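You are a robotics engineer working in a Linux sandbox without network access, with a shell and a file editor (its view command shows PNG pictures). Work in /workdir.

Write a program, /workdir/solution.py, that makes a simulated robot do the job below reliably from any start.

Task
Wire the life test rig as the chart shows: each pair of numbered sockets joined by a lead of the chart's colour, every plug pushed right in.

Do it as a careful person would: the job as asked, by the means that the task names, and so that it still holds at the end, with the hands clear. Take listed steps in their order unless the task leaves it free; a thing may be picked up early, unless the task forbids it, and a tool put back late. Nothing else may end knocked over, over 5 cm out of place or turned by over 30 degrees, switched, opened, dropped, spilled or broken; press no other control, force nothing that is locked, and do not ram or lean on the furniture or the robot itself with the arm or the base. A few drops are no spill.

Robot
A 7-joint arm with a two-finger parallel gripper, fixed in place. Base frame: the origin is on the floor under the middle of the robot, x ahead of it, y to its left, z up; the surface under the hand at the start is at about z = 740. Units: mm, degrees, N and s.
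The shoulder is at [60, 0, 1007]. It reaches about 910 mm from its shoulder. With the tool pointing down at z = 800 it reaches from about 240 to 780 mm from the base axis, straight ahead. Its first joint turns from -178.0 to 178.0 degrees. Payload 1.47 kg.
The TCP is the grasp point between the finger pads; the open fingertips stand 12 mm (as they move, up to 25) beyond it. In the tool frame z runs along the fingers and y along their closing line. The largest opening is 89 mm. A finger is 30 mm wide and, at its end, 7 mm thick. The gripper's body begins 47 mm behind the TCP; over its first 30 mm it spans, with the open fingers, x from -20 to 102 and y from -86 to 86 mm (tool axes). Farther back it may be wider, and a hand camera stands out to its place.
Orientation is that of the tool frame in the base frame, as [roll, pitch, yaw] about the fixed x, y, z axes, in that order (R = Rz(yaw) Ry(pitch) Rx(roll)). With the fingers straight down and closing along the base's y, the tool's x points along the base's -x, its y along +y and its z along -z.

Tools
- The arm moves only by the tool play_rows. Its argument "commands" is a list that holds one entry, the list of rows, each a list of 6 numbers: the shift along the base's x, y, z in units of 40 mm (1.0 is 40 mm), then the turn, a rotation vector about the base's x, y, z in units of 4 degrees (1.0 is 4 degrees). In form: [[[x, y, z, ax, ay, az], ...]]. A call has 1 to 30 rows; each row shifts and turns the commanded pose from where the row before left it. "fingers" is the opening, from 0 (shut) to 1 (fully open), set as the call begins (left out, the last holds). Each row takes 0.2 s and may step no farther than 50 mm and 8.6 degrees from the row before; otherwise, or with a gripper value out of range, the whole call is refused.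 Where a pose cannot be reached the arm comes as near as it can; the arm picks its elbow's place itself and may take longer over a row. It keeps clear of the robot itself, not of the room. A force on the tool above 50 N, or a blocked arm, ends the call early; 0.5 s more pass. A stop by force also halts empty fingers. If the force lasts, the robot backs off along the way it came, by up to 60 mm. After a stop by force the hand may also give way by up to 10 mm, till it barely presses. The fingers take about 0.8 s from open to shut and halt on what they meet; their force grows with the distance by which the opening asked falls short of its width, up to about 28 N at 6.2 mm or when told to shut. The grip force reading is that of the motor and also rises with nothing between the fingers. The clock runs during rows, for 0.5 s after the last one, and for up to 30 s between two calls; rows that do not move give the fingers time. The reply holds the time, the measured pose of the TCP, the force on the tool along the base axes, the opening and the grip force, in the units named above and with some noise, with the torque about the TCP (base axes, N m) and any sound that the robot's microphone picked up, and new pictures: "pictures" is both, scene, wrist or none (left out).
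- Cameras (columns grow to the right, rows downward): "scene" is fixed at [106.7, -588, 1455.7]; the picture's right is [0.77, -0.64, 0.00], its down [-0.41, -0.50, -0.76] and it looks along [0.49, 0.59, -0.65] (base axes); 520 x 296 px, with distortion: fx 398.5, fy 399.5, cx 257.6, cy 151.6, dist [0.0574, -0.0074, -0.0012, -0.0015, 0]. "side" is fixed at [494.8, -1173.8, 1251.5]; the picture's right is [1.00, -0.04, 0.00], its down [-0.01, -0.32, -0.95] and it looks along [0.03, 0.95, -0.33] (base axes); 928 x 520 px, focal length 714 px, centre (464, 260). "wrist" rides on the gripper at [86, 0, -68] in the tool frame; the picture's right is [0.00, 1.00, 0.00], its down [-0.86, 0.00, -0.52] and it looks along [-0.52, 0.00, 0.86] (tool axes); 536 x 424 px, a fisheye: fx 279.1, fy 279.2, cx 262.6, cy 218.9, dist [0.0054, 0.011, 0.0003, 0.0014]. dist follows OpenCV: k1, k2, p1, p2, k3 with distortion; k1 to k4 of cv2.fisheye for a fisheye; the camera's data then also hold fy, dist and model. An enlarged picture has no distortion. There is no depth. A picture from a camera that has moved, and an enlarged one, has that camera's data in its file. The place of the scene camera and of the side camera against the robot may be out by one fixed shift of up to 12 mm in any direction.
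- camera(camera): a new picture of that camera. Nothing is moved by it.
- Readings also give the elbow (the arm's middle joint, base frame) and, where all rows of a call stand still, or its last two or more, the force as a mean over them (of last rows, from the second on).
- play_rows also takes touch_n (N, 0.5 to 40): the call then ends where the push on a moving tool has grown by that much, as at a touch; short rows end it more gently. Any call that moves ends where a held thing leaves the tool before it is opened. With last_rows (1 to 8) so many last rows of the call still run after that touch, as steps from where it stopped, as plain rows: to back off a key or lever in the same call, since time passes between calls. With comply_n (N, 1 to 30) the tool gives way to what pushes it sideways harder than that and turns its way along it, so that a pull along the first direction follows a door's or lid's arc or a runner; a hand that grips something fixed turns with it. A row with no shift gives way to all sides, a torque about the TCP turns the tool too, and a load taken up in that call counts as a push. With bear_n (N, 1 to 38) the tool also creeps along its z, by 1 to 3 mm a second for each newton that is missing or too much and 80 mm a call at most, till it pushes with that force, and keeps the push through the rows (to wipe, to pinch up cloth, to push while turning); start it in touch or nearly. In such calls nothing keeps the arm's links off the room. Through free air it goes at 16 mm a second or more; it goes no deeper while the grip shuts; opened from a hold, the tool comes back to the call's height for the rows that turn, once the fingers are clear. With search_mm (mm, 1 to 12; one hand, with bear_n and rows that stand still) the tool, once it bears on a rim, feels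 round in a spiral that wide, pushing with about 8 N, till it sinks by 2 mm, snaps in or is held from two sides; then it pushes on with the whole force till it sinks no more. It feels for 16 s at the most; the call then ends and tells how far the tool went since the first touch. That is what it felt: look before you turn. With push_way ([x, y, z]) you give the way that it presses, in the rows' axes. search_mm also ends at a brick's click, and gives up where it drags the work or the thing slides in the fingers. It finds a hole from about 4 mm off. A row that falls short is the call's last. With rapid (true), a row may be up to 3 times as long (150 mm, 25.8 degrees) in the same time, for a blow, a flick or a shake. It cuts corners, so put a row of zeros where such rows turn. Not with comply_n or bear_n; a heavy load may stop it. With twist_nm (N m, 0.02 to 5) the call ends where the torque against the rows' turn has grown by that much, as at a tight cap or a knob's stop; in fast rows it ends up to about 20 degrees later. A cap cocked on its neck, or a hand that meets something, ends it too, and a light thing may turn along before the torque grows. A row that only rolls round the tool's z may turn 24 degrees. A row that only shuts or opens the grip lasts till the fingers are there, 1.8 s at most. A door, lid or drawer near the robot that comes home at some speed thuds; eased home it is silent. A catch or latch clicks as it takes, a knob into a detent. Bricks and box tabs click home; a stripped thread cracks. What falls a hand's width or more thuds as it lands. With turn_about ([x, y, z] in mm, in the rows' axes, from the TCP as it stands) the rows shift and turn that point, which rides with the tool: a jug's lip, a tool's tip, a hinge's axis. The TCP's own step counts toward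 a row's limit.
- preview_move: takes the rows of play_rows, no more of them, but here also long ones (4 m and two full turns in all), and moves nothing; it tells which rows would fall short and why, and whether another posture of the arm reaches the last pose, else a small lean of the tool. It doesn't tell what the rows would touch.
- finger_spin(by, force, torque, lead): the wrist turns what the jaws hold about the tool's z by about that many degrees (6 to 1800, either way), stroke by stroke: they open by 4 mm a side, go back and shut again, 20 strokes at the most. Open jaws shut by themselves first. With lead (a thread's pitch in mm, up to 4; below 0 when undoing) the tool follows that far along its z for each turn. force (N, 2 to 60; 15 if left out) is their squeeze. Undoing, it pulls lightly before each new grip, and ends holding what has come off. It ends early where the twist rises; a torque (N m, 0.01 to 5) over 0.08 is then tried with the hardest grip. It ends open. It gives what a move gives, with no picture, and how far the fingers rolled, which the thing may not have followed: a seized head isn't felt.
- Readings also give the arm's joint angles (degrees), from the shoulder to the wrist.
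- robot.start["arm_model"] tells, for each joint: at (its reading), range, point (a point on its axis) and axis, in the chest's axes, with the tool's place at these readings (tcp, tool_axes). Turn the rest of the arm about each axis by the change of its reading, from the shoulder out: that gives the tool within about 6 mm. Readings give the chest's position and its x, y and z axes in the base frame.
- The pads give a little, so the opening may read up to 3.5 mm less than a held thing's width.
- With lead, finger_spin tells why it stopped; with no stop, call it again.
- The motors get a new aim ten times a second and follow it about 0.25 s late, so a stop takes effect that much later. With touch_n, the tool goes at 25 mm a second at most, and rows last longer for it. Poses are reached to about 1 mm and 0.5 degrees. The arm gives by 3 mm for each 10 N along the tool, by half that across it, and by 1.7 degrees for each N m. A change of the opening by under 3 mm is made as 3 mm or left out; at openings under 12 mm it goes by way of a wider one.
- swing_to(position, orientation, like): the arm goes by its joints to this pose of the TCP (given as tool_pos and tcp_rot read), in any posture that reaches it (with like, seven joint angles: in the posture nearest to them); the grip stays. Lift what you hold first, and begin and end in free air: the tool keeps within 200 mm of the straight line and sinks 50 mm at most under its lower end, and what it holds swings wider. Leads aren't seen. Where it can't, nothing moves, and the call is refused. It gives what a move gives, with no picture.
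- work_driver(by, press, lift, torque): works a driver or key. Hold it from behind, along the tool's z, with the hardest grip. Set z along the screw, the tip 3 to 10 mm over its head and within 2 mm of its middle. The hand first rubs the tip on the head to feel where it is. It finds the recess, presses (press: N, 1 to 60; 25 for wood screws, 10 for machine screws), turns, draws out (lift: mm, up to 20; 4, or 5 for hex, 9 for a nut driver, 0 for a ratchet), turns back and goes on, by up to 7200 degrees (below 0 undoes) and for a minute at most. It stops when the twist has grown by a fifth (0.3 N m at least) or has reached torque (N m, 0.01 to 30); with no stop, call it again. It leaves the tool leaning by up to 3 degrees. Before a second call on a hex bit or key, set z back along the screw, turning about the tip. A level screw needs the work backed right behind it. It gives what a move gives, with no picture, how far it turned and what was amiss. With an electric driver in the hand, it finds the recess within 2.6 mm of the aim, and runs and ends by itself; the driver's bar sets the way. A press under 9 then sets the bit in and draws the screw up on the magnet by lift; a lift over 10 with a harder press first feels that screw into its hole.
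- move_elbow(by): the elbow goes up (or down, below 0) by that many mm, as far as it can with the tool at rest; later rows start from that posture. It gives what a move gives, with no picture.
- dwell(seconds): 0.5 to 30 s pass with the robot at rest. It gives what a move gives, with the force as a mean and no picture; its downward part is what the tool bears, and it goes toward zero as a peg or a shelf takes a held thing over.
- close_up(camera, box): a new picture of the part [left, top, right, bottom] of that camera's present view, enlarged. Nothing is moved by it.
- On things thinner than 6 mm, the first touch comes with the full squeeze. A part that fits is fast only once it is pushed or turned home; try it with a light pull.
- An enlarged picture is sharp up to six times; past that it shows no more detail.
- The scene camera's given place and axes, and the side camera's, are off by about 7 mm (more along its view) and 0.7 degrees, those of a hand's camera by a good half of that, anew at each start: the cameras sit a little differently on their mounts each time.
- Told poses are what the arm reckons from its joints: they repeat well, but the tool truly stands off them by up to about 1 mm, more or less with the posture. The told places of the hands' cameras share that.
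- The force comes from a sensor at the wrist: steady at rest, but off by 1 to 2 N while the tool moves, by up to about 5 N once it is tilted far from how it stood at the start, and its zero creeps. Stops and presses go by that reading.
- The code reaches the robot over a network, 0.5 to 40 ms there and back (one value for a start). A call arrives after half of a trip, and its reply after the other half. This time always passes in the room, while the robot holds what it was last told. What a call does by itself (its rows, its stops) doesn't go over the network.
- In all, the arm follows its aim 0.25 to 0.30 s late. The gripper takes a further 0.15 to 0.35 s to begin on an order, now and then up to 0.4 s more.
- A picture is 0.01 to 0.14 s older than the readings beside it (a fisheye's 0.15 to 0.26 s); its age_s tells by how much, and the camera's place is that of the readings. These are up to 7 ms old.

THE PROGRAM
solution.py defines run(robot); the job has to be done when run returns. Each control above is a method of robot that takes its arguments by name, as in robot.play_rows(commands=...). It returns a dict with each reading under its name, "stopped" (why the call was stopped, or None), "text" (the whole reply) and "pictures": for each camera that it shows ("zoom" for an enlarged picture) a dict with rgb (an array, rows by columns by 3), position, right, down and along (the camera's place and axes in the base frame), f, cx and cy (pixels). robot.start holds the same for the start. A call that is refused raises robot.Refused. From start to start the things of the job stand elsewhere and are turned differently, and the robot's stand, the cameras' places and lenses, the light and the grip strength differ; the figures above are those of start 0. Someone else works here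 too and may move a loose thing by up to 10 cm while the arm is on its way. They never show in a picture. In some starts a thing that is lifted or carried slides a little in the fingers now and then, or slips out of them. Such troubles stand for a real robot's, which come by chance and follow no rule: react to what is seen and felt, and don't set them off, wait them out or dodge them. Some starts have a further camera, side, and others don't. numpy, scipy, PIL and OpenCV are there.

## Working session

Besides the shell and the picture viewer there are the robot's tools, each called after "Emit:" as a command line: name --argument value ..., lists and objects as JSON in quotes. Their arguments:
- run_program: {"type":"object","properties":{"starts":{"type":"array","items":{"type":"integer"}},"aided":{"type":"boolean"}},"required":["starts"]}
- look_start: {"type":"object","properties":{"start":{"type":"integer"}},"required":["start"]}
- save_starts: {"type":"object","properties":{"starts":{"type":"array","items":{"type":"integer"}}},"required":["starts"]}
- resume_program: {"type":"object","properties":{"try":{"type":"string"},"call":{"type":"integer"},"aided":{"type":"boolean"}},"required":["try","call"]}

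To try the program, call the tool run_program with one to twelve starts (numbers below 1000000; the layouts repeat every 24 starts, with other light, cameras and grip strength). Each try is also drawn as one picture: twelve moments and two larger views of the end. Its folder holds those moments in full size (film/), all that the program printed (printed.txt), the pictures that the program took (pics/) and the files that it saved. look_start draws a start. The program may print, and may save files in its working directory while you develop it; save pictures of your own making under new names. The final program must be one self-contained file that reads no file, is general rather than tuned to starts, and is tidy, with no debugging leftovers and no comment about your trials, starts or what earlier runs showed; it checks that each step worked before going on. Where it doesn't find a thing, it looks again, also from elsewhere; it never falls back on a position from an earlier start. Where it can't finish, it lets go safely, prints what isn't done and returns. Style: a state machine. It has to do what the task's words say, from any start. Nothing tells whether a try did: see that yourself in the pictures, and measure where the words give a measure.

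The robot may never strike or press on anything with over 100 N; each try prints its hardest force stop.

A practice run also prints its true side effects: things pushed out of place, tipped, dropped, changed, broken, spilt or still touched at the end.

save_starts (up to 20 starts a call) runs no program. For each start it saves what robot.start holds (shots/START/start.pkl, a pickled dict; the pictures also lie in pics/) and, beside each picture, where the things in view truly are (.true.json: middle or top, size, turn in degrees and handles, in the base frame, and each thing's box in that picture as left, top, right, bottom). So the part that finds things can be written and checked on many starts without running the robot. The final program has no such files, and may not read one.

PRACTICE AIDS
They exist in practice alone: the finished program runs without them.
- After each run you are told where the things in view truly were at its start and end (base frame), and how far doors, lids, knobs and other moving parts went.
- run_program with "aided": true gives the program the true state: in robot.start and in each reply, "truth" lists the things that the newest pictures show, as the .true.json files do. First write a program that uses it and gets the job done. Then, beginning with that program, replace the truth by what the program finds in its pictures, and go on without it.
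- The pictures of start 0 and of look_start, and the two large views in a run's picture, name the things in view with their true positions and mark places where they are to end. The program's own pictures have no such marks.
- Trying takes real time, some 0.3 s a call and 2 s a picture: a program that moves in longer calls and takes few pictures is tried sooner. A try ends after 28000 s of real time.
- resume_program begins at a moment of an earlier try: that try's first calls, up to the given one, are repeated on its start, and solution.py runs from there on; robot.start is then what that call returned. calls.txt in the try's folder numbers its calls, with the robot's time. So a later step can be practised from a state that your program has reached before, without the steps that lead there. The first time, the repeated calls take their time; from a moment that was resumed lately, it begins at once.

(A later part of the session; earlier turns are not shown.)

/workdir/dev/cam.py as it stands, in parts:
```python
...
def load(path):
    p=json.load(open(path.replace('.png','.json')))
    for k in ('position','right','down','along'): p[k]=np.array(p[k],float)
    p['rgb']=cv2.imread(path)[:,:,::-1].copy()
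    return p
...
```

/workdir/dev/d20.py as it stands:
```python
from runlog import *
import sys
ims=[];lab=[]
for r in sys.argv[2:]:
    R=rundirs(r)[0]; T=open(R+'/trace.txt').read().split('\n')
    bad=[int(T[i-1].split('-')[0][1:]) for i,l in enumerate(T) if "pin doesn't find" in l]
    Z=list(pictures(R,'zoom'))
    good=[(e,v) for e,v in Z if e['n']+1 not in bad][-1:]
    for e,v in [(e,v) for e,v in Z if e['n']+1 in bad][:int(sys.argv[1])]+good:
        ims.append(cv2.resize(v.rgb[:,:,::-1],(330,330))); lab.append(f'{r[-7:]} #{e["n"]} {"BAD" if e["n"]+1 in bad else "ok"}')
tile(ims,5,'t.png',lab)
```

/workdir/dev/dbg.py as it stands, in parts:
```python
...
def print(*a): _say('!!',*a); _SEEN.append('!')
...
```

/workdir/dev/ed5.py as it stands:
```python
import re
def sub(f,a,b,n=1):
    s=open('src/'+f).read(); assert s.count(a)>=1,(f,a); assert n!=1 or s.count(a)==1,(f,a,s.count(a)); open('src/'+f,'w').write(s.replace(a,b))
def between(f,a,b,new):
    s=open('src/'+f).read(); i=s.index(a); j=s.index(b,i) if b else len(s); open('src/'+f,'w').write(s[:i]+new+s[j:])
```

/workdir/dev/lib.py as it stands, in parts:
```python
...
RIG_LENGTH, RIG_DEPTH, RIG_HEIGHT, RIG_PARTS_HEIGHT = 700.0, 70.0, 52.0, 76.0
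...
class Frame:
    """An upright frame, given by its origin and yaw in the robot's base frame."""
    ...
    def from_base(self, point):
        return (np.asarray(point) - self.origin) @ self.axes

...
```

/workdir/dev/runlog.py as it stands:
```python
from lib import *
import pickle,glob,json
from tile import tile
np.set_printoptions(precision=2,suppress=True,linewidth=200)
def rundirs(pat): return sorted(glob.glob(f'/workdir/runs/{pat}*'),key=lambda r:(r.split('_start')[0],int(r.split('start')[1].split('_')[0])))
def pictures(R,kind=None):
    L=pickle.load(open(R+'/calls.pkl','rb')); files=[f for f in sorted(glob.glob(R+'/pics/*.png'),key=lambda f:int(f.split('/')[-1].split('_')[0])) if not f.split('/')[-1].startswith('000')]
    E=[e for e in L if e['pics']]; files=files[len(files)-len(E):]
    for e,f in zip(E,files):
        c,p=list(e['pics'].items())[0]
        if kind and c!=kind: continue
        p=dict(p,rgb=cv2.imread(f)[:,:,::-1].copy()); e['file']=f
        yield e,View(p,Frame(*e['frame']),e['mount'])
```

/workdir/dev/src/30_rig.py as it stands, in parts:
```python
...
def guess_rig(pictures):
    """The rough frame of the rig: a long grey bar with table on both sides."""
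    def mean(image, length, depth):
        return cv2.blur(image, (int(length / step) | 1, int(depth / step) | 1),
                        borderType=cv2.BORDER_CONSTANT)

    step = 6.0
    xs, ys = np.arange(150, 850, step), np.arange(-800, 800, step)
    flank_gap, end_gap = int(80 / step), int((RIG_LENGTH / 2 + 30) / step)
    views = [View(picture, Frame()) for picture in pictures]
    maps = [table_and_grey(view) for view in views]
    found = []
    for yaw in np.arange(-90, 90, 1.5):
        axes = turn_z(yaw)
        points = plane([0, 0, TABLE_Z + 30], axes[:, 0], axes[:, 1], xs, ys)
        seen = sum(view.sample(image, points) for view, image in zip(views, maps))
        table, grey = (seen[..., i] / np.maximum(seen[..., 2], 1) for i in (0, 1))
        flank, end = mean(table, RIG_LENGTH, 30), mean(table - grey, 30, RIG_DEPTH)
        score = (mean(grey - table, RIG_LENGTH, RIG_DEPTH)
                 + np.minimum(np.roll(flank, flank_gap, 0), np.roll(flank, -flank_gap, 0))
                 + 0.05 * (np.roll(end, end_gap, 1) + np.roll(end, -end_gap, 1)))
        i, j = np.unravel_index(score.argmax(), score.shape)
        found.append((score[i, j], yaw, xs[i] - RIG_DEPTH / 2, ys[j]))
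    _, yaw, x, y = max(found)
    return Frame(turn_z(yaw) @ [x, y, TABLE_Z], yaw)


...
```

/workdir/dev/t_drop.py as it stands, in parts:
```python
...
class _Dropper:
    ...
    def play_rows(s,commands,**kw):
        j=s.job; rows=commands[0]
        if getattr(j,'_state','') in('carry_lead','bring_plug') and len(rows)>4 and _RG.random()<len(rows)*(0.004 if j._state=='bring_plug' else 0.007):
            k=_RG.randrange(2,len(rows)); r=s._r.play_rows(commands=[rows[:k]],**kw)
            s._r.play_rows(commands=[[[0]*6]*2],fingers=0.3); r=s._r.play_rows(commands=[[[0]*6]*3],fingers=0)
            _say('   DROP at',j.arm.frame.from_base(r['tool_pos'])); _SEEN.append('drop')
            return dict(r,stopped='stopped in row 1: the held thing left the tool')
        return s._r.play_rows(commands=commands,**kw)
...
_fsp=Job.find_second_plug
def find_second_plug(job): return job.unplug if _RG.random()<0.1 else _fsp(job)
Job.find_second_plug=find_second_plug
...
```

```bash
cd /workdir/dev; python3 - <<'E'
from ed5 import *
between('30_rig.py','        score = (mean(grey - table','        i, j =','''        bar = mean(grey - table, RIG_LENGTH, RIG_DEPTH) + 0.1 * (np.roll(end, end_gap, 1) + np.roll(end, -end_gap, 1))
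        score = bar * np.minimum(np.roll(flank, flank_gap, 0), np.roll(flank, -flank_gap, 0))
        score[(xs < 300) | (xs > 700)] = 0
''')
sub('30_rig.py','a long grey bar with table on both sides.','a long grey bar within reach, with table on both sides.')
s=open('t_drop.py').read().replace("(0.004 if j._state=='bring_plug' else 0.007)","0.0025").replace('<0.15','<0.06').replace('<0.1 else','<0.04 else'); open('t_drop.py','w').write(s)
E
./build.sh dbg.py t_drop.py; python3 - <<'E'
from runlog import *
import os,re
TR={}
for f in sorted(glob.glob('/workdir/runs/*/trace.txt')):
    m=re.search(r'touch_table \[\s*(\S+)\s+(\S+)\s+\S+\s*\] (\S+)',open(f).read())
    if m: TR[int(re.search(r'start(\d+)',f)[1])%24]=[float(x) for x in m.groups()]
def err(p,l): f=guess_rig(p); t=TR[l]; return [*Frame([*t[:2],0],t[2]).from_base(f.origin)[:2],f.yaw-t[2]]
E=[]
for s in sorted(map(int,os.listdir('/workdir/shots'))):
    p=pickle.load(open(f'/workdir/shots/{s}/start.pkl','rb'))['pictures']; E.append(err([p['scene'],p['wrist']],s%24))
print(np.abs(E).max(0))
P={e['n']:v.picture for e,v in pictures(rundirs('025_start31')[0])}; print(np.array(err([P[19],P[20]],7)))
E
grep -n "0.0025\|0.06\|0.04" t_drop.py | cut -c1-120
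```

```text
1378 ../solution.py
[19.11 52.97  4.54]
[ 11.74 -11.65  -2.57]
10:        if getattr(j,'_state','') in('carry_lead','bring_plug') and len(rows)>4 and _RG.random()<len(rows)*0.0025:
18:    if job._state=='grasp' and job.hold.is_plug and _RG.random()<0.06:
27:def find_second_plug(job): return job.unplug if _RG.random()<0.04 else _fsp(job)
```

Emit:
run_program --starts '[134,142,121,124,126,131,132,133,135,128]'

```text
start 134: the program ran to its end; ended at 1576 s after 715 calls; force stops 0; side effects: none; picture: runs/027_start134/film.png
truly, at the start (base frame, mm): red test lead middle [108.0, 750.0, 744.0]; red plug middle [186.0, 683.0, 747.0], turned -118.0 degrees; red plug middle [206.0, 724.0, 746.0], turned -120.0 degrees; red test lead middle [611.0, 435.0, 743.0]; red plug middle [517.0, 477.0, 746.0], turned 53.0 degrees; red plug middle [545.0, 514.0, 746.0], turned 53.0 degrees; red test lead middle [705.0, 250.0, 743.0]; red plug middle [604.0, 263.0, 746.0], turned 70.0 degrees; red plug middle [620.0, 306.0, 746.0], turned 70.0 degrees; yellow test lead middle [162.0, 705.0, 743.0]; yellow plug middle [218.0, 619.0, 746.0], turned -133.0 degrees; yellow plug middle [250.0, 652.0, 746.0], turned -134.0 degrees; yellow test lead middle [517.0, 390.0, 743.0]; yellow plug middle [421.0, 424.0, 746.0], turned 58.0 degrees; yellow plug middle [445.0, 463.0, 746.0], turned 58.0 degrees; yellow test lead middle [769.0, 301.0, 743.0]
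truly, at the end (base frame, mm): red test lead middle [287.0, 312.0, 748.0]; red plug middle [288.0, 391.0, 762.0], turned -45.0 degrees; red plug middle [379.0, 304.0, 762.0], turned -44.0 degrees; red test lead middle [138.0, 416.0, 753.0]; red plug middle [258.0, 421.0, 762.0], turned 136.0 degrees; red plug middle [139.0, 539.0, 762.0], turned 136.0 degrees; red test lead middle [390.0, 162.0, 749.0]; red plug middle [408.0, 274.0, 762.0], turned -44.0 degrees; red plug middle [499.0, 187.0, 762.0], turned -44.0 degrees; yellow test lead middle [215.0, 344.0, 753.0]; yellow plug middle [319.0, 363.0, 762.0], turned 136.0 degrees; yellow plug middle [229.0, 451.0, 762.0], turned 136.0 degrees; yellow test lead middle [434.0, 116.0, 748.0]; yellow plug middle [469.0, 216.0, 762.0], turned -45.0 degrees; yellow plug middle [529.0, 157.0, 762.0], turned -45.0 degrees; yellow test lead middle [358.0, 260.0, 752.0]
home 16 {'drop': 4, 'find_other_hold': 4, 'put_down': 4, 'recover': 5} real 2883 s

start 142: the program ran to its end; ended at 1147 s after 558 calls; force stops 0; side effects: none; picture: runs/027_start142/film.png
truly, at the start (base frame, mm): red test lead middle [583.0, 463.0, 743.0]; red plug middle [554.0, 365.0, 746.0], turned 177.0 degrees; red plug middle [600.0, 362.0, 746.0], turned 177.0 degrees; red test lead middle [735.0, -139.0, 743.0]; red plug middle [686.0, -55.0, 746.0], turned 19.0 degrees; red plug middle [730.0, -40.0, 746.0], turned 19.0 degrees; red test lead middle [594.0, -310.0, 743.0]; red plug middle [598.0, -208.0, 746.0], turned -16.0 degrees; red plug middle [643.0, -221.0, 746.0], turned -16.0 degrees; yellow test lead middle [665.0, 432.0, 743.0]; yellow plug middle [664.0, 329.0, 746.0], turned -167.0 degrees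; yellow plug middle [709.0, 339.0, 746.0], turned -167.0 degrees; yellow test lead middle [608.0, -124.0, 743.0]; yellow plug middle [584.0, -25.0, 746.0], turned 0.0 degrees; yellow plug middle [630.0, -24.0, 746.0], turned 0.0 degrees; yellow test lead middle [818.0, -271.0, 743.0]
truly, at the end (base frame, mm): red test lead middle [409.0, 13.0, 752.0]; red plug middle [458.0, 73.0, 762.0], turned -86.0 degrees; red plug middle [469.0, -53.0, 762.0], turned -86.0 degrees; red test lead middle [415.0, 197.0, 756.0]; red plug middle [440.0, 282.0, 762.0], turned 95.0 degrees; red plug middle [455.0, 115.0, 762.0], turned 95.0 degrees; red test lead middle [384.0, -166.0, 750.0]; red plug middle [472.0, -95.0, 762.0], turned -85.0 degrees; red plug middle [482.0, -220.0, 762.0], turned -86.0 degrees; yellow test lead middle [385.0, -228.0, 748.0]; yellow plug middle [485.0, -262.0, 762.0], turned -85.0 degrees; yellow plug middle [478.0, -178.0, 762.0], turned -86.0 degrees; yellow test lead middle [377.0, -83.0, 749.0]; yellow plug middle [465.0, -11.0, 762.0], turned -85.0 degrees; yellow plug middle [475.0, -136.0, 762.0], turned -86.0 degrees; yellow test lead middle [410.0, 100.0, 748.0]
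home 16 {'drop': 2, 'unplug': 1, 'recover': 2} real 2165 s

start 121: the program ran to its end; ended at 1529 s after 742 calls; force stops 0; side effects: none; picture: runs/027_start121/film.png
truly, at the start (base frame, mm): red test lead middle [577.0, 461.0, 743.0]; red plug middle [566.0, 359.0, 746.0], turned -173.0 degrees; red plug middle [612.0, 365.0, 746.0], turned -173.0 degrees; red test lead middle [658.0, -118.0, 743.0]; red plug middle [621.0, -23.0, 746.0], turned 8.0 degrees; red plug middle [667.0, -17.0, 746.0], turned 8.0 degrees; red test lead middle [608.0, -314.0, 743.0]; red plug middle [588.0, -216.0, 746.0], turned -5.0 degrees; red plug middle [634.0, -220.0, 746.0], turned -5.0 degrees; yellow test lead middle [704.0, 422.0, 743.0]; yellow plug middle [653.0, 333.0, 746.0], turned 163.0 degrees; yellow plug middle [697.0, 320.0, 746.0], turned 163.0 degrees; yellow test lead middle [587.0, -52.0, 747.0]; yellow plug middle [579.0, 48.0, 746.0], turned -11.0 degrees; yellow plug middle [625.0, 40.0, 747.0], turned -11.0 degrees; yellow test lead middle [697.0, -259.0, 743.0]
truly, at the end (base frame, mm): red test lead middle [373.0, 62.0, 752.0]; red plug middle [449.0, 107.0, 762.0], turned -91.0 degrees; red plug middle [448.0, -19.0, 762.0], turned -89.0 degrees; red test lead middle [384.0, 254.0, 763.0]; red plug middle [450.0, 317.0, 762.0], turned -90.0 degrees; red plug middle [447.0, 149.0, 762.0], turned -90.0 degrees; red test lead middle [354.0, -128.0, 750.0]; red plug middle [446.0, -61.0, 762.0], turned -90.0 degrees; red plug middle [446.0, -187.0, 762.0], turned -91.0 degrees; yellow test lead middle [350.0, -187.0, 748.0]; yellow plug middle [446.0, -229.0, 762.0], turned -90.0 degrees; yellow plug middle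 [447.0, -145.0, 762.0], turned -91.0 degrees; yellow test lead middle [354.0, -40.0, 751.0]; yellow plug middle [448.0, 23.0, 762.0], turned -90.0 degrees; yellow plug middle [446.0, -103.0, 762.0], turned -91.0 degrees; yellow test lead middle [355.0, 129.0, 749.0]
home 15 {'drop': 5, 'unplug': 1, 'put_down': 5, 'recover': 12} real 2866 s

start 124: the program ran to its end; ended at 1601 s after 750 calls; force stops 0; side effects: none; picture: runs/027_start124/film.png
truly, at the start (base frame, mm): red test lead middle [600.0, 362.0, 743.0]; red plug middle [603.0, 260.0, 746.0], turned -165.0 degrees; red plug middle [647.0, 271.0, 746.0], turned -165.0 degrees; red test lead middle [731.0, -181.0, 743.0]; red plug middle [679.0, -93.0, 746.0], turned 18.0 degrees; red plug middle [722.0, -79.0, 746.0], turned 18.0 degrees; red test lead middle [647.0, -328.0, 743.0]; red plug middle [580.0, -252.0, 746.0], turned 28.0 degrees; red plug middle [620.0, -230.0, 746.0], turned 28.0 degrees; yellow test lead middle [703.0, 404.0, 743.0]; yellow plug middle [701.0, 302.0, 746.0], turned -168.0 degrees; yellow plug middle [746.0, 312.0, 746.0], turned -168.0 degrees; yellow test lead middle [605.0, -158.0, 743.0]; yellow plug middle [593.0, -57.0, 746.0], turned -6.0 degrees; yellow plug middle [638.0, -62.0, 746.0], turned -6.0 degrees; yellow test lead middle [691.0, -344.0, 744.0]
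truly, at the end (base frame, mm): red test lead middle [402.0, -20.0, 753.0]; red plug middle [456.0, 32.0, 762.0], turned -90.0 degrees; red plug middle [455.0, -94.0, 762.0], turned -90.0 degrees; red test lead middle [401.0, 154.0, 760.0]; red plug middle [456.0, 242.0, 762.0], turned 90.0 degrees; red plug middle [456.0, 74.0, 762.0], turned 90.0 degrees; red test lead middle [360.0, -199.0, 749.0]; red plug middle [454.0, -136.0, 762.0], turned -90.0 degrees; red plug middle [454.0, -262.0, 762.0], turned -90.0 degrees; yellow test lead middle [362.0, 62.0, 752.0]; yellow plug middle [456.0, -10.0, 762.0], turned -90.0 degrees; yellow plug middle [455.0, 116.0, 762.0], turned -90.0 degrees; yellow test lead middle [361.0, -116.0, 749.0]; yellow plug middle [455.0, -52.0, 762.0], turned -90.0 degrees; yellow plug middle [454.0, -178.0, 762.0], turned -90.0 degrees; yellow test lead middle [357.0, -260.0, 748.0]
home 16 {'drop': 6, 'find_other_hold': 1, 'unplug': 2, 'put_down': 1, 'push_home': 1, 'recover': 6} real 2892 s

start 126: the program ran to its end; ended at 1253 s after 608 calls; force stops 0; side effects: none; picture: runs/027_start126/film.png
truly, at the start (base frame, mm): red test lead middle [594.0, 416.0, 743.0]; red plug middle [572.0, 317.0, 746.0], turned -180.0 degrees; red plug middle [618.0, 317.0, 746.0], turned -180.0 degrees; red test lead middle [700.0, -136.0, 743.0]; red plug middle [671.0, -40.0, 746.0], turned 5.0 degrees; red plug middle [717.0, -36.0, 746.0], turned 5.0 degrees; red test lead middle [558.0, -240.0, 743.0]; red plug middle [563.0, -139.0, 746.0], turned -16.0 degrees; red plug middle [607.0, -151.0, 746.0], turned -16.0 degrees; yellow test lead middle [663.0, 432.0, 743.0]; yellow plug middle [678.0, 331.0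, 746.0], turned -159.0 degrees; yellow plug middle [721.0, 347.0, 746.0], turned -159.0 degrees; yellow test lead middle [587.0, -77.0, 743.0]; yellow plug middle [583.0, 25.0, 746.0], turned -11.0 degrees; yellow plug middle [629.0, 16.0, 746.0], turned -11.0 degrees; yellow test lead middle [708.0, -302.0, 743.0]
truly, at the end (base frame, mm): red test lead middle [361.0, 46.0, 755.0]; red plug middle [445.0, -12.0, 762.0], turned 97.0 degrees; red plug middle [446.0, 114.0, 762.0], turned 90.0 degrees; red test lead middle [359.0, 239.0, 749.0]; red plug middle [449.0, 324.0, 762.0], turned -90.0 degrees; red plug middle [447.0, 156.0, 762.0], turned -91.0 degrees; red test lead middle [349.0, -117.0, 750.0]; red plug middle [444.0, -54.0, 762.0], turned -90.0 degrees; red plug middle [443.0, -180.0, 762.0], turned -91.0 degrees; yellow test lead middle [347.0, -179.0, 749.0]; yellow plug middle [443.0, -222.0, 762.0], turned -91.0 degrees; yellow plug middle [444.0, -138.0, 762.0], turned -91.0 degrees; yellow test lead middle [351.0, -33.0, 749.0]; yellow plug middle [445.0, 30.0, 762.0], turned -90.0 degrees; yellow plug middle [444.0, -96.0, 762.0], turned -91.0 degrees; yellow test lead middle [351.0, 139.0, 750.0]
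home 16 {'drop': 3, 'put_down': 1, 'push_home': 1, 'recover': 4} real 2299 s

start 131: the program ran to its end; ended at 1337 s after 627 calls; force stops 0; side effects: none; picture: runs/027_start131/film.png
truly, at the start (base frame, mm): red test lead middle [704.0, -135.0, 743.0]; red plug middle [645.0, -221.0, 746.0], turned 165.0 degrees; red plug middle [690.0, -233.0, 746.0], turned 165.0 degrees; red test lead middle [407.0, -602.0, 743.0]; red plug middle [462.0, -515.0, 746.0], turned -45.0 degrees; red plug middle [494.0, -548.0, 746.0], turned -45.0 degrees; red test lead middle [200.0, -667.0, 743.0]; red plug middle [254.0, -580.0, 746.0], turned -44.0 degrees; red plug middle [286.0, -612.0, 746.0], turned -44.0 degrees; yellow test lead middle [804.0, -199.0, 743.0]; yellow plug middle [733.0, -273.0, 746.0], turned 149.0 degrees; yellow plug middle [773.0, -296.0, 746.0], turned 149.0 degrees; yellow test lead middle [304.0, -560.0, 743.0]; yellow plug middle [367.0, -487.0, 746.0], turned -73.0 degrees; yellow plug middle [380.0, -531.0, 746.0], turned -73.0 degrees; yellow test lead middle [290.0, -749.0, 743.0]
truly, at the end (base frame, mm): red test lead middle [298.0, -266.0, 752.0]; red plug middle [377.0, -295.0, 762.0], turned -138.0 degrees; red plug middle [284.0, -380.0, 762.0], turned -138.0 degrees; red test lead middle [143.0, -379.0, 750.0]; red plug middle [252.0, -407.0, 762.0], turned -138.0 degrees; red plug middle [158.0, -492.0, 762.0], turned -138.0 degrees; red test lead middle [408.0, -173.0, 754.0]; red plug middle [533.0, -155.0, 762.0], turned -137.0 degrees; red plug middle [409.0, -267.0, 762.0], turned 42.0 degrees; yellow test lead middle [94.0, -420.0, 749.0]; yellow plug middle [128.0, -520.0, 762.0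], turned -138.0 degrees; yellow plug middle [190.0, -464.0, 762.0], turned -138.0 degrees; yellow test lead middle [197.0, -343.0, 749.0]; yellow plug middle [315.0, -352.0, 762.0], turned -138.0 degrees; yellow plug middle [221.0, -436.0, 762.0], turned -138.0 degrees; yellow test lead middle [331.0, -210.0, 748.0]
home 16 {'drop': 2, 'find_other_hold': 2, 'unplug': 1, 'put_down': 2, 'recover': 4} real 2499 s

start 132: the program ran to its end; ended at 1267 s after 626 calls; force stops 0; side effects: none; picture: runs/027_start132/film.png
truly, at the start (base frame, mm): red test lead middle [618.0, 439.0, 744.0]; red plug middle [562.0, 354.0, 746.0], turned 159.0 degrees; red plug middle [605.0, 338.0, 746.0], turned 160.0 degrees; red test lead middle [705.0, -126.0, 744.0]; red plug middle [692.0, -20.0, 746.0], turned -2.0 degrees; red plug middle [738.0, -35.0, 746.0], turned -2.0 degrees; red test lead middle [628.0, -253.0, 743.0]; red plug middle [595.0, -157.0, 746.0], turned 6.0 degrees; red plug middle [641.0, -152.0, 746.0], turned 6.0 degrees; yellow test lead middle [647.0, 462.0, 743.0]; yellow plug middle [644.0, 359.0, 747.0], turned -169.0 degrees; yellow plug middle [689.0, 368.0, 746.0], turned -169.0 degrees; yellow test lead middle [678.0, -136.0, 744.0]; yellow plug middle [613.0, -61.0, 746.0], turned 26.0 degrees; yellow plug middle [650.0, -36.0, 747.0], turned 27.0 degrees; yellow test lead middle [747.0, -298.0, 743.0]
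truly, at the end (base frame, mm): red test lead middle [382.0, 211.0, 751.0]; red plug middle [438.0, 293.0, 762.0], turned -85.0 degrees; red plug middle [453.0, 125.0, 762.0], turned -85.0 degrees; red test lead middle [368.0, 12.0, 749.0]; red plug middle [457.0, 83.0, 762.0], turned -85.0 degrees; red plug middle [467.0, -42.0, 762.0], turned -85.0 degrees; red test lead middle [383.0, -155.0, 749.0]; red plug middle [471.0, -84.0, 762.0], turned -85.0 degrees; red plug middle [482.0, -210.0, 762.0], turned -85.0 degrees; yellow test lead middle [362.0, 93.0, 749.0]; yellow plug middle [461.0, 42.0, 762.0], turned -85.0 degrees; yellow plug middle [449.0, 167.0, 762.0], turned -85.0 degrees; yellow test lead middle [376.0, -72.0, 750.0]; yellow plug middle [464.0, 0.0, 762.0], turned -85.0 degrees; yellow plug middle [474.0, -126.0, 762.0], turned -85.0 degrees; yellow test lead middle [387.0, -217.0, 748.0]
home 16 {'drop': 5, 'find_other_hold': 1, 'push_home': 1, 'recover': 5} real 2317 s

start 133: the program ran to its end; ended at 2987 s after 1349 calls; force stops 0; side effects: none; picture: runs/027_start133/film.png
truly, at the start (base frame, mm): red test lead middle [597.0, 453.0, 743.0]; red plug middle [603.0, 352.0, 746.0], turned -164.0 degrees; red plug middle [648.0, 364.0, 746.0], turned -164.0 degrees; red test lead middle [722.0, -78.0, 743.0]; red plug middle [714.0, 25.0, 746.0], turned -11.0 degrees; red plug middle [759.0, 16.0, 746.0], turned -11.0 degrees; red test lead middle [653.0, -281.0, 743.0]; red plug middle [629.0, -182.0, 746.0], turned 1.0 degrees; red plug middle [675.0, -182.0, 746.0], turned 1.0 degrees; yellow test lead middle [741.0, 417.0, 743.0]; yellow plug middle [698.0, 323.0, 746.0], turned 169.0 degrees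; yellow plug middle [744.0, 314.0, 746.0], turned 169.0 degrees; yellow test lead middle [650.0, -134.0, 743.0]; yellow plug middle [645.0, -44.0, 746.0], turned -2.0 degrees; yellow plug middle [691.0, -46.0, 746.0], turned -2.0 degrees; yellow test lead middle [738.0, -315.0, 743.0]
truly, at the end (base frame, mm): red test lead middle [417.0, 315.0, 743.0]; red plug middle [488.0, 399.0, 747.0], turned -53.0 degrees; red plug middle [331.0, 389.0, 747.0], turned 52.0 degrees; red test lead middle [350.0, 255.0, 746.0]; red plug middle [401.0, 138.0, 746.0], turned 68.0 degrees; red plug middle [431.0, 372.0, 750.0], turned 161.0 degrees; red test lead middle [389.0, -157.0, 749.0]; red plug middle [484.0, -92.0, 762.0], turned -91.0 degrees; red plug middle [482.0, -218.0, 762.0], turned -91.0 degrees; yellow test lead middle [386.0, -219.0, 748.0]; yellow plug middle [482.0, -260.0, 762.0], turned -91.0 degrees; yellow plug middle [483.0, -176.0, 762.0], turned -91.0 degrees; yellow test lead middle [394.0, -63.0, 750.0]; yellow plug middle [486.0, -8.0, 762.0], turned -91.0 degrees; yellow plug middle [482.0, -134.0, 762.0], turned -91.0 degrees; yellow test lead middle [394.0, 106.0, 752.0]
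home 12 {'drop': 16, 'find_other_hold': 2, 'unplug': 14, 'put_down': 2, 'recover': 23} real 5096 s

start 135: the program ran to its end; ended at 1039 s after 498 calls; force stops 0; side effects: none; picture: runs/027_start135/film.png
truly, at the start (base frame, mm): red test lead middle [642.0, 330.0, 743.0]; red plug middle [613.0, 233.0, 746.0], turned 176.0 degrees; red plug middle [659.0, 230.0, 746.0], turned 176.0 degrees; red test lead middle [777.0, -69.0, 743.0]; red plug middle [744.0, 29.0, 746.0], turned 7.0 degrees; red plug middle [791.0, 32.0, 746.0], turned 4.0 degrees; red test lead middle [655.0, -296.0, 743.0]; red plug middle [661.0, -195.0, 746.0], turned -16.0 degrees; red plug middle [705.0, -207.0, 746.0], turned -16.0 degrees; yellow test lead middle [698.0, 473.0, 743.0]; yellow plug middle [699.0, 370.0, 746.0], turned -166.0 degrees; yellow plug middle [744.0, 382.0, 746.0], turned -166.0 degrees; yellow test lead middle [744.0, -91.0, 744.0]; yellow plug middle [674.0, -27.0, 746.0], turned 30.0 degrees; yellow plug middle [705.0, 10.0, 746.0], turned 28.0 degrees; yellow test lead middle [706.0, -169.0, 743.0]
truly, at the end (base frame, mm): red test lead middle [419.0, 207.0, 751.0]; red plug middle [491.0, 291.0, 762.0], turned -85.0 degrees; red plug middle [505.0, 123.0, 762.0], turned -85.0 degrees; red test lead middle [421.0, 12.0, 749.0]; red plug middle [509.0, 82.0, 762.0], turned -85.0 degrees; red plug middle [521.0, -44.0, 762.0], turned -85.0 degrees; red test lead middle [437.0, -157.0, 750.0]; red plug middle [525.0, -86.0, 762.0], turned -85.0 degrees; red plug middle [536.0, -211.0, 762.0], turned -85.0 degrees; yellow test lead middle [435.0, 116.0, 751.0]; yellow plug middle [502.0, 165.0, 762.0], turned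 -85.0 degrees; yellow plug middle [513.0, 40.0, 762.0], turned -85.0 degrees; yellow test lead middle [440.0, -219.0, 748.0]; yellow plug middle [532.0, -169.0, 762.0], turned -85.0 degrees; yellow plug middle [540.0, -253.0, 762.0], turned -85.0 degrees; yellow test lead middle [434.0, -87.0, 750.0]
home 16 {'drop': 1, 'recover': 1} real 2036 s

start 128: the program ran to its end; ended at 992 s after 485 calls; force stops 0; side effects: none; picture: runs/027_start128/film.png
truly, at the start (base frame, mm): red test lead middle [729.0, 359.0, 743.0]; red plug middle [653.0, 295.0, 746.0], turned 145.0 degrees; red plug middle [687.0, 263.0, 746.0], turned 146.0 degrees; red test lead middle [670.0, -196.0, 743.0]; red plug middle [698.0, -97.0, 746.0], turned -29.0 degrees; red plug middle [738.0, -120.0, 746.0], turned -29.0 degrees; red test lead middle [590.0, -357.0, 743.0]; red plug middle [592.0, -255.0, 746.0], turned -14.0 degrees; red plug middle [636.0, -266.0, 746.0], turned -14.0 degrees; yellow test lead middle [762.0, 365.0, 744.0]; yellow plug middle [731.0, 268.0, 747.0], turned 176.0 degrees; yellow plug middle [777.0, 264.0, 746.0], turned 176.0 degrees; yellow test lead middle [605.0, -201.0, 744.0]; yellow plug middle [593.0, -105.0, 746.0], turned -2.0 degrees; yellow plug middle [639.0, -107.0, 746.0], turned -2.0 degrees; yellow test lead middle [812.0, -323.0, 743.0]
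truly, at the end (base frame, mm): red test lead middle [425.0, 197.0, 749.0]; red plug middle [503.0, 266.0, 762.0], turned -94.0 degrees; red plug middle [489.0, 98.0, 762.0], turned -94.0 degrees; red test lead middle [388.0, 0.0, 749.0]; red plug middle [487.0, 57.0, 762.0], turned -94.0 degrees; red plug middle [477.0, -69.0, 762.0], turned -95.0 degrees; red test lead middle [375.0, -168.0, 750.0]; red plug middle [473.0, -111.0, 762.0], turned -94.0 degrees; red plug middle [464.0, -236.0, 762.0], turned -95.0 degrees; yellow test lead middle [368.0, -230.0, 748.0]; yellow plug middle [461.0, -278.0, 762.0], turned -95.0 degrees; yellow plug middle [467.0, -195.0, 762.0], turned -95.0 degrees; yellow test lead middle [383.0, -80.0, 749.0]; yellow plug middle [480.0, -27.0, 762.0], turned -95.0 degrees; yellow plug middle [470.0, -153.0, 762.0], turned -95.0 degrees; yellow test lead middle [433.0, 94.0, 752.0]
home 16 {} real 1948 s
```

```bash
cd /workdir/dev; cp -r src src_v5; python3 chain.py 2600 027_start121 027_start133 2>/dev/null; cat ../runs/027*/trace.txt | grep '^!!' | sed -E 's/(red|yellow|green|blue)/C/; s/[0-9]+/N/g' | cut -c1-80 | sort | uniq -c | sort -rn; grep -h -A4 droop ../runs/027*/trace.txt | grep -E 'droop|insert [0-9]' | grep -A1 -E 'droop (-?[1-9]|None)| w 1[4-9]' | grep -v '^--' | cut -c1-100 | head -50
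```

```text
27_start121 CH#38 y16(199,256,h-106,c0); INS 16; 2nd#63 y16(-87,-90,h66,c0); INS 14; CH#92 r15(181,-315,h85,c0); INS 15; 2nd#116 r15(-84,-75,h66,c0); INS 12; CH#148 y13(290,-261,h75,c0); DROP[220,-203,429]; !carry_:held thing left ; CH#171 y13(168,-54,h80,c0); INS 13; 2nd#197 y13(-104,22,h75,c0); INS 10; CH#225 r11(154,289,h-83,c0); DROP[-86,-125,80]; !bring_:held thing left ; CH#252 r11(-94,169,h105,c0); DROP[-92,163,322]; !carry_:lead has caught ; CH#275 r11(-101,84,h151,c0); INS 11; 2nd#302 r11(-128,143,h79,c0); INS 8; CH#334 y9(255,-269,h140,c0); INS 9; 2nd#361 y9(-88,206,h69,c0); INS 6; CH#391 r7(214,-110,h98,c0); INS 7; 2nd#411 r7(-88,283,h67,c0); INS 3; CH#444 g5(204,160,h-82,c0); DROP[-85,370,394]; !carry_:held thing left ; CH#469 g5(-126,419,h9,c0); BADx; INS 5; 2nd#497 g5(-82,226,h35,c106); !bring_:plug has slid in; put; 2nd#518 g5(-77,234,h20,c61); INS 2; !insert:pin doesn't find; put; !put_do:held thing left ; 2nd#550 g5(-66,245,h11,c140); !bring_:plug has slid in; put; 2nd#574 g5(-64,245,h9,c84); !look_c:green plug can't; 2nd#592; unplug; !carry_:lead has caught ; put; CH#615 g5(-79,148,h-6,c37); !carry_:lead has caught ; put; CH#637 g5(-77,150,h-5,c51); BADx; INS 5; 2nd#663 g5(-100,314,h84,c0); DROP[-55,272,62]; !bring_:held thing left ; CH#686 b4(178,94,h-65,c0); INS 4; 2nd#710 b4(-94,380,h108,c0); INS 1; !Not do:green 2-5 

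27_start133 CH#37 y16(202,282,h-100,c0); DROP[-84,-98,281]; !carry_:held thing left ; CH#62 y16(-131,-102,h6,c0); INS 16; 2nd#90 y16(-110,-98,h73,c0); INS 14; CH#122 r15(185,-241,h92,c0); DROP[-85,-292,79]; !bring_:held thing left ; CH#147 r15(-86,-298,h-64,c31); INS 15; !insert:pin doesn't find; put; CH#183 r15(-116,-164,h-25,c0); INS 15; 2nd#210 r15(-94,-66,h65,c0); INS 12; CH#242 y13(198,-105,h89,c37); INS 13; 2nd#266 y13(-86,11,h84,c0); BADx; INS 10; CH#298 r11(264,-42,h80,c0); DROP[-86,-86,110]; !carry_:held thing left ; CH#323 r11(-81,-104,h-41,c0); DROP[-55,-104,62]; !bring_:held thing left ; CH#351 r11(-91,165,h78,c0); DROP[-77,-114,87]; !carry_:held thing left ; CH#375 r11(-75,-116,h-108,c0); INS 11; unplug; DROP[-82,-105,347]; !carry_:lead has caught ; CH#422 r11(-90,-91,h81,c272); !grasp:something is und; CH#441 r11(-90,-90,h80,c227); !grasp:something is und; CH#461 r11(-125,-92,h133,c219); !grasp:something is und; CH#481 r11(-126,-91,h133,c245); !grasp:something is und; CH#501 r11(146,322,h-73,c0); INS 11; 2nd#530; unplug; DROP[-78,136,430]; !carry_:held thing left ; CH#554 r7(-76,178,h173,c0); DROP[-82,312,429]; !carry_:held thing left ; CH#577 r7(-89,-89,h83,c19); INS 7; 2nd#607; unplug; INS 7; 2nd#636; unplug; INS 7; 2nd#664; unplug; INS 7; 2nd#692; unplug; INS 7; 2nd#721; unplug; INS 7; 2nd#750; unplug; INS 7; 2nd#778; unplug; INS 7; 2nd#806; unplug; DROP[-97,54,86]; !carry_:held thing left ; CH#831 y9(235,-273,h85,c0); INS 9; 2nd#856 y9(-99,246,h74,c84); INS 6; CH#887 g5(198,46,h-79,c49); INS 5; 2nd#917; unplug; INS 5; unplug; DROP[-81,148,206]; !carry_:lead has caught ; CH#963 g5(-28,151,h17,c0); DROP[-44,151,370]; !carry_:lead has caught ; CH#984 g5(-85,129,h91,c0); INS 5; 2nd#1010 g5(-103,379,h116,c0); BADp; INS 2; !insert:pin doesn't find; put; 2nd#1039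 g5(-98,367,h59,c0); !grasp:something is und; 2nd#1058; unplug; INS 5; 2nd#1087; unplug; INS 5; 2nd#1114 g5(-81,348,h13,c0); INS 2; CH#1147 b4(177,-21,h-88,c0); DROP[40,188,430]; !carry_:held thing left ; CH#1171; OTH#1174 b4*(130,238,h-180,c0); DROP[136,238,136]; !carry_:lead has caught ; CH#1195; OTH#1198 b4*(158,241,h-180,c0); DROP[-42,352,429]; !carry_:held thing left ; CH#1221 b4(-69,362,h20,c0); DROP[-76,361,49]; !carry_:lead has caught ; CH#1243 b4(-58,364,h19,c0); INS 4; 2nd#1270 b4(-124,386,h66,c0); DROP[-127,379,62]; !bring_:held thing left ; 2nd#1289 b4(-132,380,h71,c0); INS 1; !Not do:red 8-11, red 3- 

     25 !! carry_lead: stopped in row N: the held thing left the tool
     11 !! bring_plug: stopped in row N: the held thing left the tool
     10 !! carry_lead: the lead has caught on something or left the fingers
      7 !! All leads are wiC as the chart shows.#N-N t=N find_rig 
      6 !! insert: the pin doesn't find socket N
      5 !! grasp: something is under the fingers
      2 !! bring_plug: the plug has slid in the fingers
      1 !! put_down: stopped in row N: the held thing left the tool; the commanded pose 
      1 !! look_closely: the C plug can't be taken where it was seen
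      1 !! grasp: the fingers didn't close on just the C lead
      1 !! Not done: C N-N, red N-N#N-N t=N find_rig 
      1 !! Not done: C N-N#N-N t=N find_rig 
      1 !! All leads are wiC as the chart shows.
   grip seen [ 8.1  0.  13.1] droop 17.8 exp [ 6.  0. 20.] w 18.0
#290-298 t=650 insert 11 at [ 0.9  0.6 -1.1  0.1  0.5 -0.1] Fmax -19 J [ 29 -20 -44]
   grip seen [ 6.4  0.  19.5] droop 3.8 exp [ 6.   0.  20.5] w 13.3
#348-357 t=769 insert 9 at [-1.  -0.3 -0.8  0.4  0.3  0. ] Fmax -18 J [ 21 -11  10]
   grip seen [10.8  0.  18.3] droop 4.6 exp [ 6.   0.  19.5] w 12.8
#483-493 t=1061 insert 5 at [-1.2  0.6 -0.5  1.1 -0.5 -0.2] Fmax -19 J [ 62 -28  28]
   grip seen None droop None exp [ 6.   0.  22.6] w 13.3
   grip seen [ 5.6  0.  22.6] droop 0.0 exp [ 6.   0.  22.9] w 13.9
   grip seen None droop None exp [ 6.   0.  22.6] w 12.8
   grip seen [ 9.6  0.  19.5] droop 0.0 exp [ 6.   0.  19.5] w 13.3
   grip seen [ 6.4  0.  18.6] droop 5.4 exp [ 6.  0. 20.] w 13.3
#257-268 t=596 insert 11 at [-2.2  0.3 -0.  -0.4  0.5 -0.4] Fmax -24 J [ 10 -23 -22]
   grip seen [ 8.1  0.  16.8] droop 0.0 exp [ 6.   0.  19.4] w 18.5
#405-415 t=939 insert 9 at [-2.2 -0.2 -0.7 -0.2 -0.1 -0.3] Fmax -20 J [ 42 -42  -8]
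   grip seen [ 7.5  0.  21.4] droop 5.3 exp [ 6.   0.  22.8] w 13.3
#624-636 t=1416 insert 4 at [-3.5 -0.5 -0.1  0.5  2.  -0.1] Fmax -32 J [32 -4 28]
   grip seen [ 4.9  0.  19.5] droop -5.2 exp [ 6.   0.  19.5] w 13.1
#302-308 t=660 insert 8 at [-36.    0.4  -0.3   0.1  -0.1  -0.3] Fmax -2 J [ 40 -21  14]
   grip seen [ 6.1  0.  22.1] droop 4.9 exp [ 6.   0.  23.4] w 13.3
#525-537 t=1166 insert 7 at [-2.2  1.  -2.4  0.1 -0.8  0.4] Fmax -27 J [-36  -1  15]
   grip seen [ 8.6  0.  20.8] droop 6.0 exp [ 6.   0.  22.4] w 13.3
#550-559 t=1202 insert 3 at [-2.2 -0.1 -1.2  1.  -0.5  0.1] Fmax -17 J [-14  -2  37]
   grip seen [ 6.7  0.  17.1] droop 7.1 exp [ 6.  0. 19.] w 13.1
#99-108 t=232 insert 14 at [-3.  -1.2  0.5 -1.   0.6 -0.5] Fmax -19 J [ -6 -17 -42]
   grip seen [ 6.8  0.  17.7] droop 4.8 exp [ 6.  0. 19.] w 13.1
#267-277 t=597 insert 11 at [-3.3 -1.2  0.5 -0.6 -0.1 -0.2] Fmax -20 J [  7 -13 -15]
   grip seen [ 7.3  0.  16.7] droop 12.4 exp [ 6.   0.  19.9] w 12.9
#75-86 t=181 insert 16 at [-1.9  0.4 -0.3 -1.   0.9 -0.2] Fmax -23 J [-40   6 -48]
   grip seen [ 5.6  0.  17.5] droop 11.1 exp [ 6.   0.  20.4] w 12.9
#160-168 t=392 insert 15 at [-35.9   0.7  -0.4   0.3  -0.1  -0.3] Fmax -9 J [-22  -7 -50]
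   grip seen [ 7.4  0.  15.8] droop 11.9 exp [ 6.   0.  18.9] w 12.9
#196-206 t=476 insert 15 at [-2.4  0.7  0.4 -0.8  0.8 -0.1] Fmax -18 J [-38   9 -41]
   grip seen [ 6.2  0.  18. ] droop 3.3 exp [ 6.   0.  18.9] w 13.3
#389-398 t=920 insert 11 at [-3.5  0.4 -2.5 -0.1  0.   0.1] Fmax -16 J [ 30 -36 -17]
   grip seen [ 7.3  0.  16.8] droop 10.7 exp [ 6.   0.  19.6] w 13.3
#997-1006 t=2327 insert 5 at [-2.4  0.2 -0.8  0.4 -0.8  0.3] Fmax -20 J [ 38 -10  39]
   grip seen [ 9.7  0.  16.6] droop 11.1 exp [ 6.   0.  19.5] w 13.3
#1019-1027 t=2396 insert 2 at [-36.    0.5  -3.    0.1   0.4  -0.7] Fmax -11 J [ 58 -14  50]
   grip seen [ 7.1  0.  17.4] droop 0.0 exp [ 6.   0.  19.6] w 17.7
#1123-1133 t=2619 insert 2 at [-2.1  0.2 -1.7  0.6 -1.2 -0. ] Fmax -22 J [34  5 42]
   grip seen [ 7.3  0.  17.2] droop 0.0 exp [ 6.   0.  19.8] w 18.4
#1299-1307 t=2972 insert 1 at [-2.   0.3  0.4  0.  -0.7 -0.1] Fmax -12 J [43 -2 42]
   grip seen [ 7.9  0.  17.5] droop 10.3 exp [ 6.   0.  20.2] w 12.7
#110-123 t=302 insert 16 at [-0.4  0.5 -0.8 -1.   1.4 -0.3] Fmax -25 J [  4  12 -36]
   grip seen [ 7.3  0.  18.8] droop 3.7 exp [ 6.   0.  19.8] w 13.2
#607-614 t=1399 insert 7 at [-2.3  0.6  0.3  1.  -0.4 -0.2] Fmax -11 J [ 99 -32   9]
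   grip seen [10.9  0.  22.8] droop -4.4 exp [ 6.   0.  22.9] w 13.5
#627-636 t=1440 insert 3 at [0.9 0.3 1.9 1.2 0.7 0.3] Fmax -20 J [103 -24  21]
   grip seen [ 7.2  0.  17.5] droop 6.0 exp [ 6.   0.  19.1] w 13.3
#316-323 t=677 insert 6 at [-1.6  0.1 -0.2  0.1 -0.7 -0.3] Fmax -13 J [23 -2 21]
```

```bash
cd /workdir/dev; python3 chain.py 1250 027_start126 027_start131 027_start134 2>/dev/null; grep -h -B5 "pin doesn't find" ../runs/027*/trace.txt | cut -c1-135; python3 d20.py 3 027_start126 027_start131 027_start133 027_start121 027_start134
```

```text
27_start126 CH#36 y16(219,249,h-68,c0); INS 16; 2nd#62 y16(-98,-94,h70,c0); INS 14; CH#95 r15(154,-250,h75,c0); INS 15; 2nd#119 r15(-87,-60,h67,c0); INS 12; CH#150 y13(174,-83,h80,c0); INS 13; 2nd#179 y13(-88,23,h67,c0); INS 10; CH#210 r11(162,235,h-90,c0); DROP[-86,145,312]; !carry_:held thing left ; CH#235 r11(-87,233,h-174,c5); DROP[-83,222,430]; !carry_:held thing left ; CH#261 r11(-100,229,h-145,c0); INS 11; 2nd#293 r11(-109,78,h85,c0); INS 8; !insert:pin doesn't find; put; 2nd#320 r11(-106,77,h68,c0); INS 8; push 8; CH#367 y9(257,-299,h105,c0); INS 9; 2nd#392 y9(-81,203,h67,c0); INS 6; CH#423 r7(266,-134,h95,c0); INS 7; 2nd#450 r7(-84,274,h70,c0); INS 3; CH#480 g5(210,85,h-106,c0); INS 5; 2nd#504 g5(-90,344,h60,c0); INS 2; CH#534 b4(160,22,h-69,c0); INS 4; 2nd#560 b4(-107,400,h130,c0); DROP[-116,349,63]; !bring_:held thing left ; 2nd#580 b4(-136,409,h104,c0); INS 1; !All le:All leads are wi 

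27_start131 CH#37 y16(212,310,h-72,c0); INS 16; unplug; INS 16; 2nd#85 y16(-102,-94,h72,c0); INS 14; CH#117 r15(168,-267,h94,c0); DROP[125,-225,430]; !carry_:held thing left ; CH#140 r15(259,-70,h92,c0); BADz; INS 15; 2nd#170 r15(-96,-51,h71,c0); BADx; INS 12; CH#202 y13(166,-143,h65,c0); INS 13; 2nd#228 y13(-139,-84,h51,c0); INS 10; CH#261 r11(151,303,h-57,c0); INS 11; 2nd#288 r11(-95,157,h81,c0); BADp; INS 8; !insert:pin doesn't find; put; 2nd#318 r11(-95,141,h74,c0); INS 8; CH#349 y9(252,-256,h116,c0); INS 9; 2nd#375 y9(-79,206,h67,c0); INS 6; CH#402 g5(224,117,h-114,c0); INS 5; 2nd#428 g5(-97,339,h57,c0); INS 2; CH#460 r7(156,79,h-54,c0); OTH#463 r7*(172,-292,h82,c21); !grasp:fingers didn't c; CH#483 r7(156,79,h-54,c0); OTH#486 r7*(171,-368,h121,c0); DROP[-98,262,132]; !carry_:held thing left ; put; CH#512 r7(-120,154,h-36,c4); INS 7; 2nd#541 r7(-108,260,h89,c54); INS 3; CH#573 b4(156,79,h-54,c0); INS 4; 2nd#597 b4(-97,390,h123,c0); INS 1; !All le:All leads are wi 

27_start134 CH#37 y16(155,-49,h102,c0); DROP[-86,-180,210]; !carry_:held thing left ; CH#61 y16(-110,-229,h-37,c0); BADz; INS 16; !insert:pin doesn't find; put; CH#97 y16(-100,-218,h-35,c0); INS 16; 2nd#127 y16(-95,-111,h67,c0); INS 14; CH#159 r15(167,-284,h115,c0); INS 15; 2nd#184 r15(-86,-58,h68,c0); INS 12; CH#215 y13(230,-299,h96,c0); INS 13; 2nd#241 y13(-100,62,h95,c0); INS 10; CH#270 r11(260,-86,h97,c0); DROP[189,-37,430]; !carry_:held thing left ; CH#293 r11(170,322,h-75,c135); INS 11; 2nd#317 r11(-125,152,h91,c0); INS 8; CH#349 y9(151,241,h-91,c0); DROP[151,246,228]; !carry_:lead has caught ; CH#371 y9(229,140,h-96,c0); OTH#374 y9*(139,289,h-160,c12); put; CH#401 y9(229,140,h-96,c0); OTH#404 y9*(-111,129,h-81,c169); DROP[-112,136,300]; !carry_:lead has caught ; CH#426 y9(-172,169,h-103,c0); INS 9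; 2nd#450 y9(-93,180,h86,c0); INS 6; CH#480 g5(229,140,h-96,c0); INS 5; 2nd#504 g5(-86,334,h56,c0); INS 2; CH#535 r7(158,40,h-107,c0); OTH#538 r7*(212,-116,h-60,c0); put; CH#564 r7(158,39,h-107,c0); OTH#567 r7*(-79,192,h162,c46); put; CH#593 r7(-89,330,h115,c0); INS 7; 2nd#618 r7(-80,276,h28,c20); INS 3; CH#650 b4(158,39,h-107,c0); INS 4; 2nd#677 b4(-109,399,h127,c0); INS 1; !All le:All leads are wi 

   grip seen [ 5.6  0.  22.6] droop 0.0 exp [ 6.   0.  22.9] w 13.9
#525-526 t=1115 bring_plug 
   #530 in row 3: the force on the tool changed by as much as was aske | None  [-4.3, -2.4, 1.0]
   #534 in row 4: the force on the tool changed by as much as was aske | None  [-3.7, -1.3, -0.9]
#527-535 t=1148 insert 2 at [-31.9  -8.1  -0.8   0.1  -0.8   0.3] Fmax -10 J [35 11 52]
!! insert: the pin doesn't find socket 2
--
   grip seen [ 4.9  0.  19.5] droop -5.2 exp [ 6.   0.  19.5] w 13.1
#300-301 t=647 bring_plug 
   #304 in row 4: it sank and bears again, or is held from two sides;  | None [5.9, -0.1, -2.5] [-0.3, -0.4, 0.4]
   #307 in row 4: it sank and bears again, or is held from two sides;  | None [5.9, -0.1, -2.4] [-0.6, -0.1, 0.3]
#302-308 t=660 insert 8 at [-36.    0.4  -0.3   0.1  -0.1  -0.3] Fmax -2 J [ 40 -21  14]
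!! insert: the pin doesn't find socket 8
--
   grip seen [ 9.3  0.  19.5] droop 0.0 exp [ 6.   0.  19.5] w 13.3
#296-297 t=640 bring_plug 
   #301 in row 2: the force on the tool changed by as much as was aske | None  [-2.0, 1.8, 1.3]
   #305 in row 3: the force on the tool changed by as much as was aske | None  [-0.2, -0.6, 0.5]
#298-306 t=684 insert 8 at [-36.    0.2   0.3   0.3   0.1  -0. ] Fmax -9 J [-36  -6   4]
!! insert: the pin doesn't find socket 8
--
   grip seen [ 5.6  0.  17.5] droop 11.1 exp [ 6.   0.  20.4] w 12.9
#158-159 t=350 bring_plug 
   #163 in row 3: the force on the tool changed by as much as was aske | None  [-2.4, 0.5, -1.6]
   #167 in row 3: the force on the tool changed by as much as was aske | None  [-0.8, 0.0, -1.1]
#160-168 t=392 insert 15 at [-35.9   0.7  -0.4   0.3  -0.1  -0.3] Fmax -9 J [-22  -7 -50]
!! insert: the pin doesn't find socket 15
--
   grip seen [ 9.7  0.  16.6] droop 11.1 exp [ 6.   0.  19.5] w 13.3
#1017-1018 t=2353 bring_plug 
   #1022 in row 3: the force on the tool changed by as much as was aske | None  [-2.4, -0.9, 0.6]
   #1026 in row 2: the force on the tool changed by as much as was aske | None  [-4.9, -3.2, 5.0]
#1019-1027 t=2396 insert 2 at [-36.    0.5  -3.    0.1   0.4  -0.7] Fmax -11 J [ 58 -14  50]
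!! insert: the pin doesn't find socket 2
--
   grip seen [10.4  0.  19.5] droop 0.0 exp [ 6.   0.  19.5] w 13.2
#72-73 t=168 bring_plug 
   #77 in row 3: the force on the tool changed by as much as was aske | None  [-0.3, -0.1, -0.4]
   #81 in row 3: the force on the tool changed by as much as was aske | None  [-0.4, -0.6, -0.2]
#74-82 t=212 insert 16 at [-35.6  -0.1  -0.1   0.1  -0.1  -0.3] Fmax -9 J [ 22  -6 -32]
!! insert: the pin doesn't find socket 16
```

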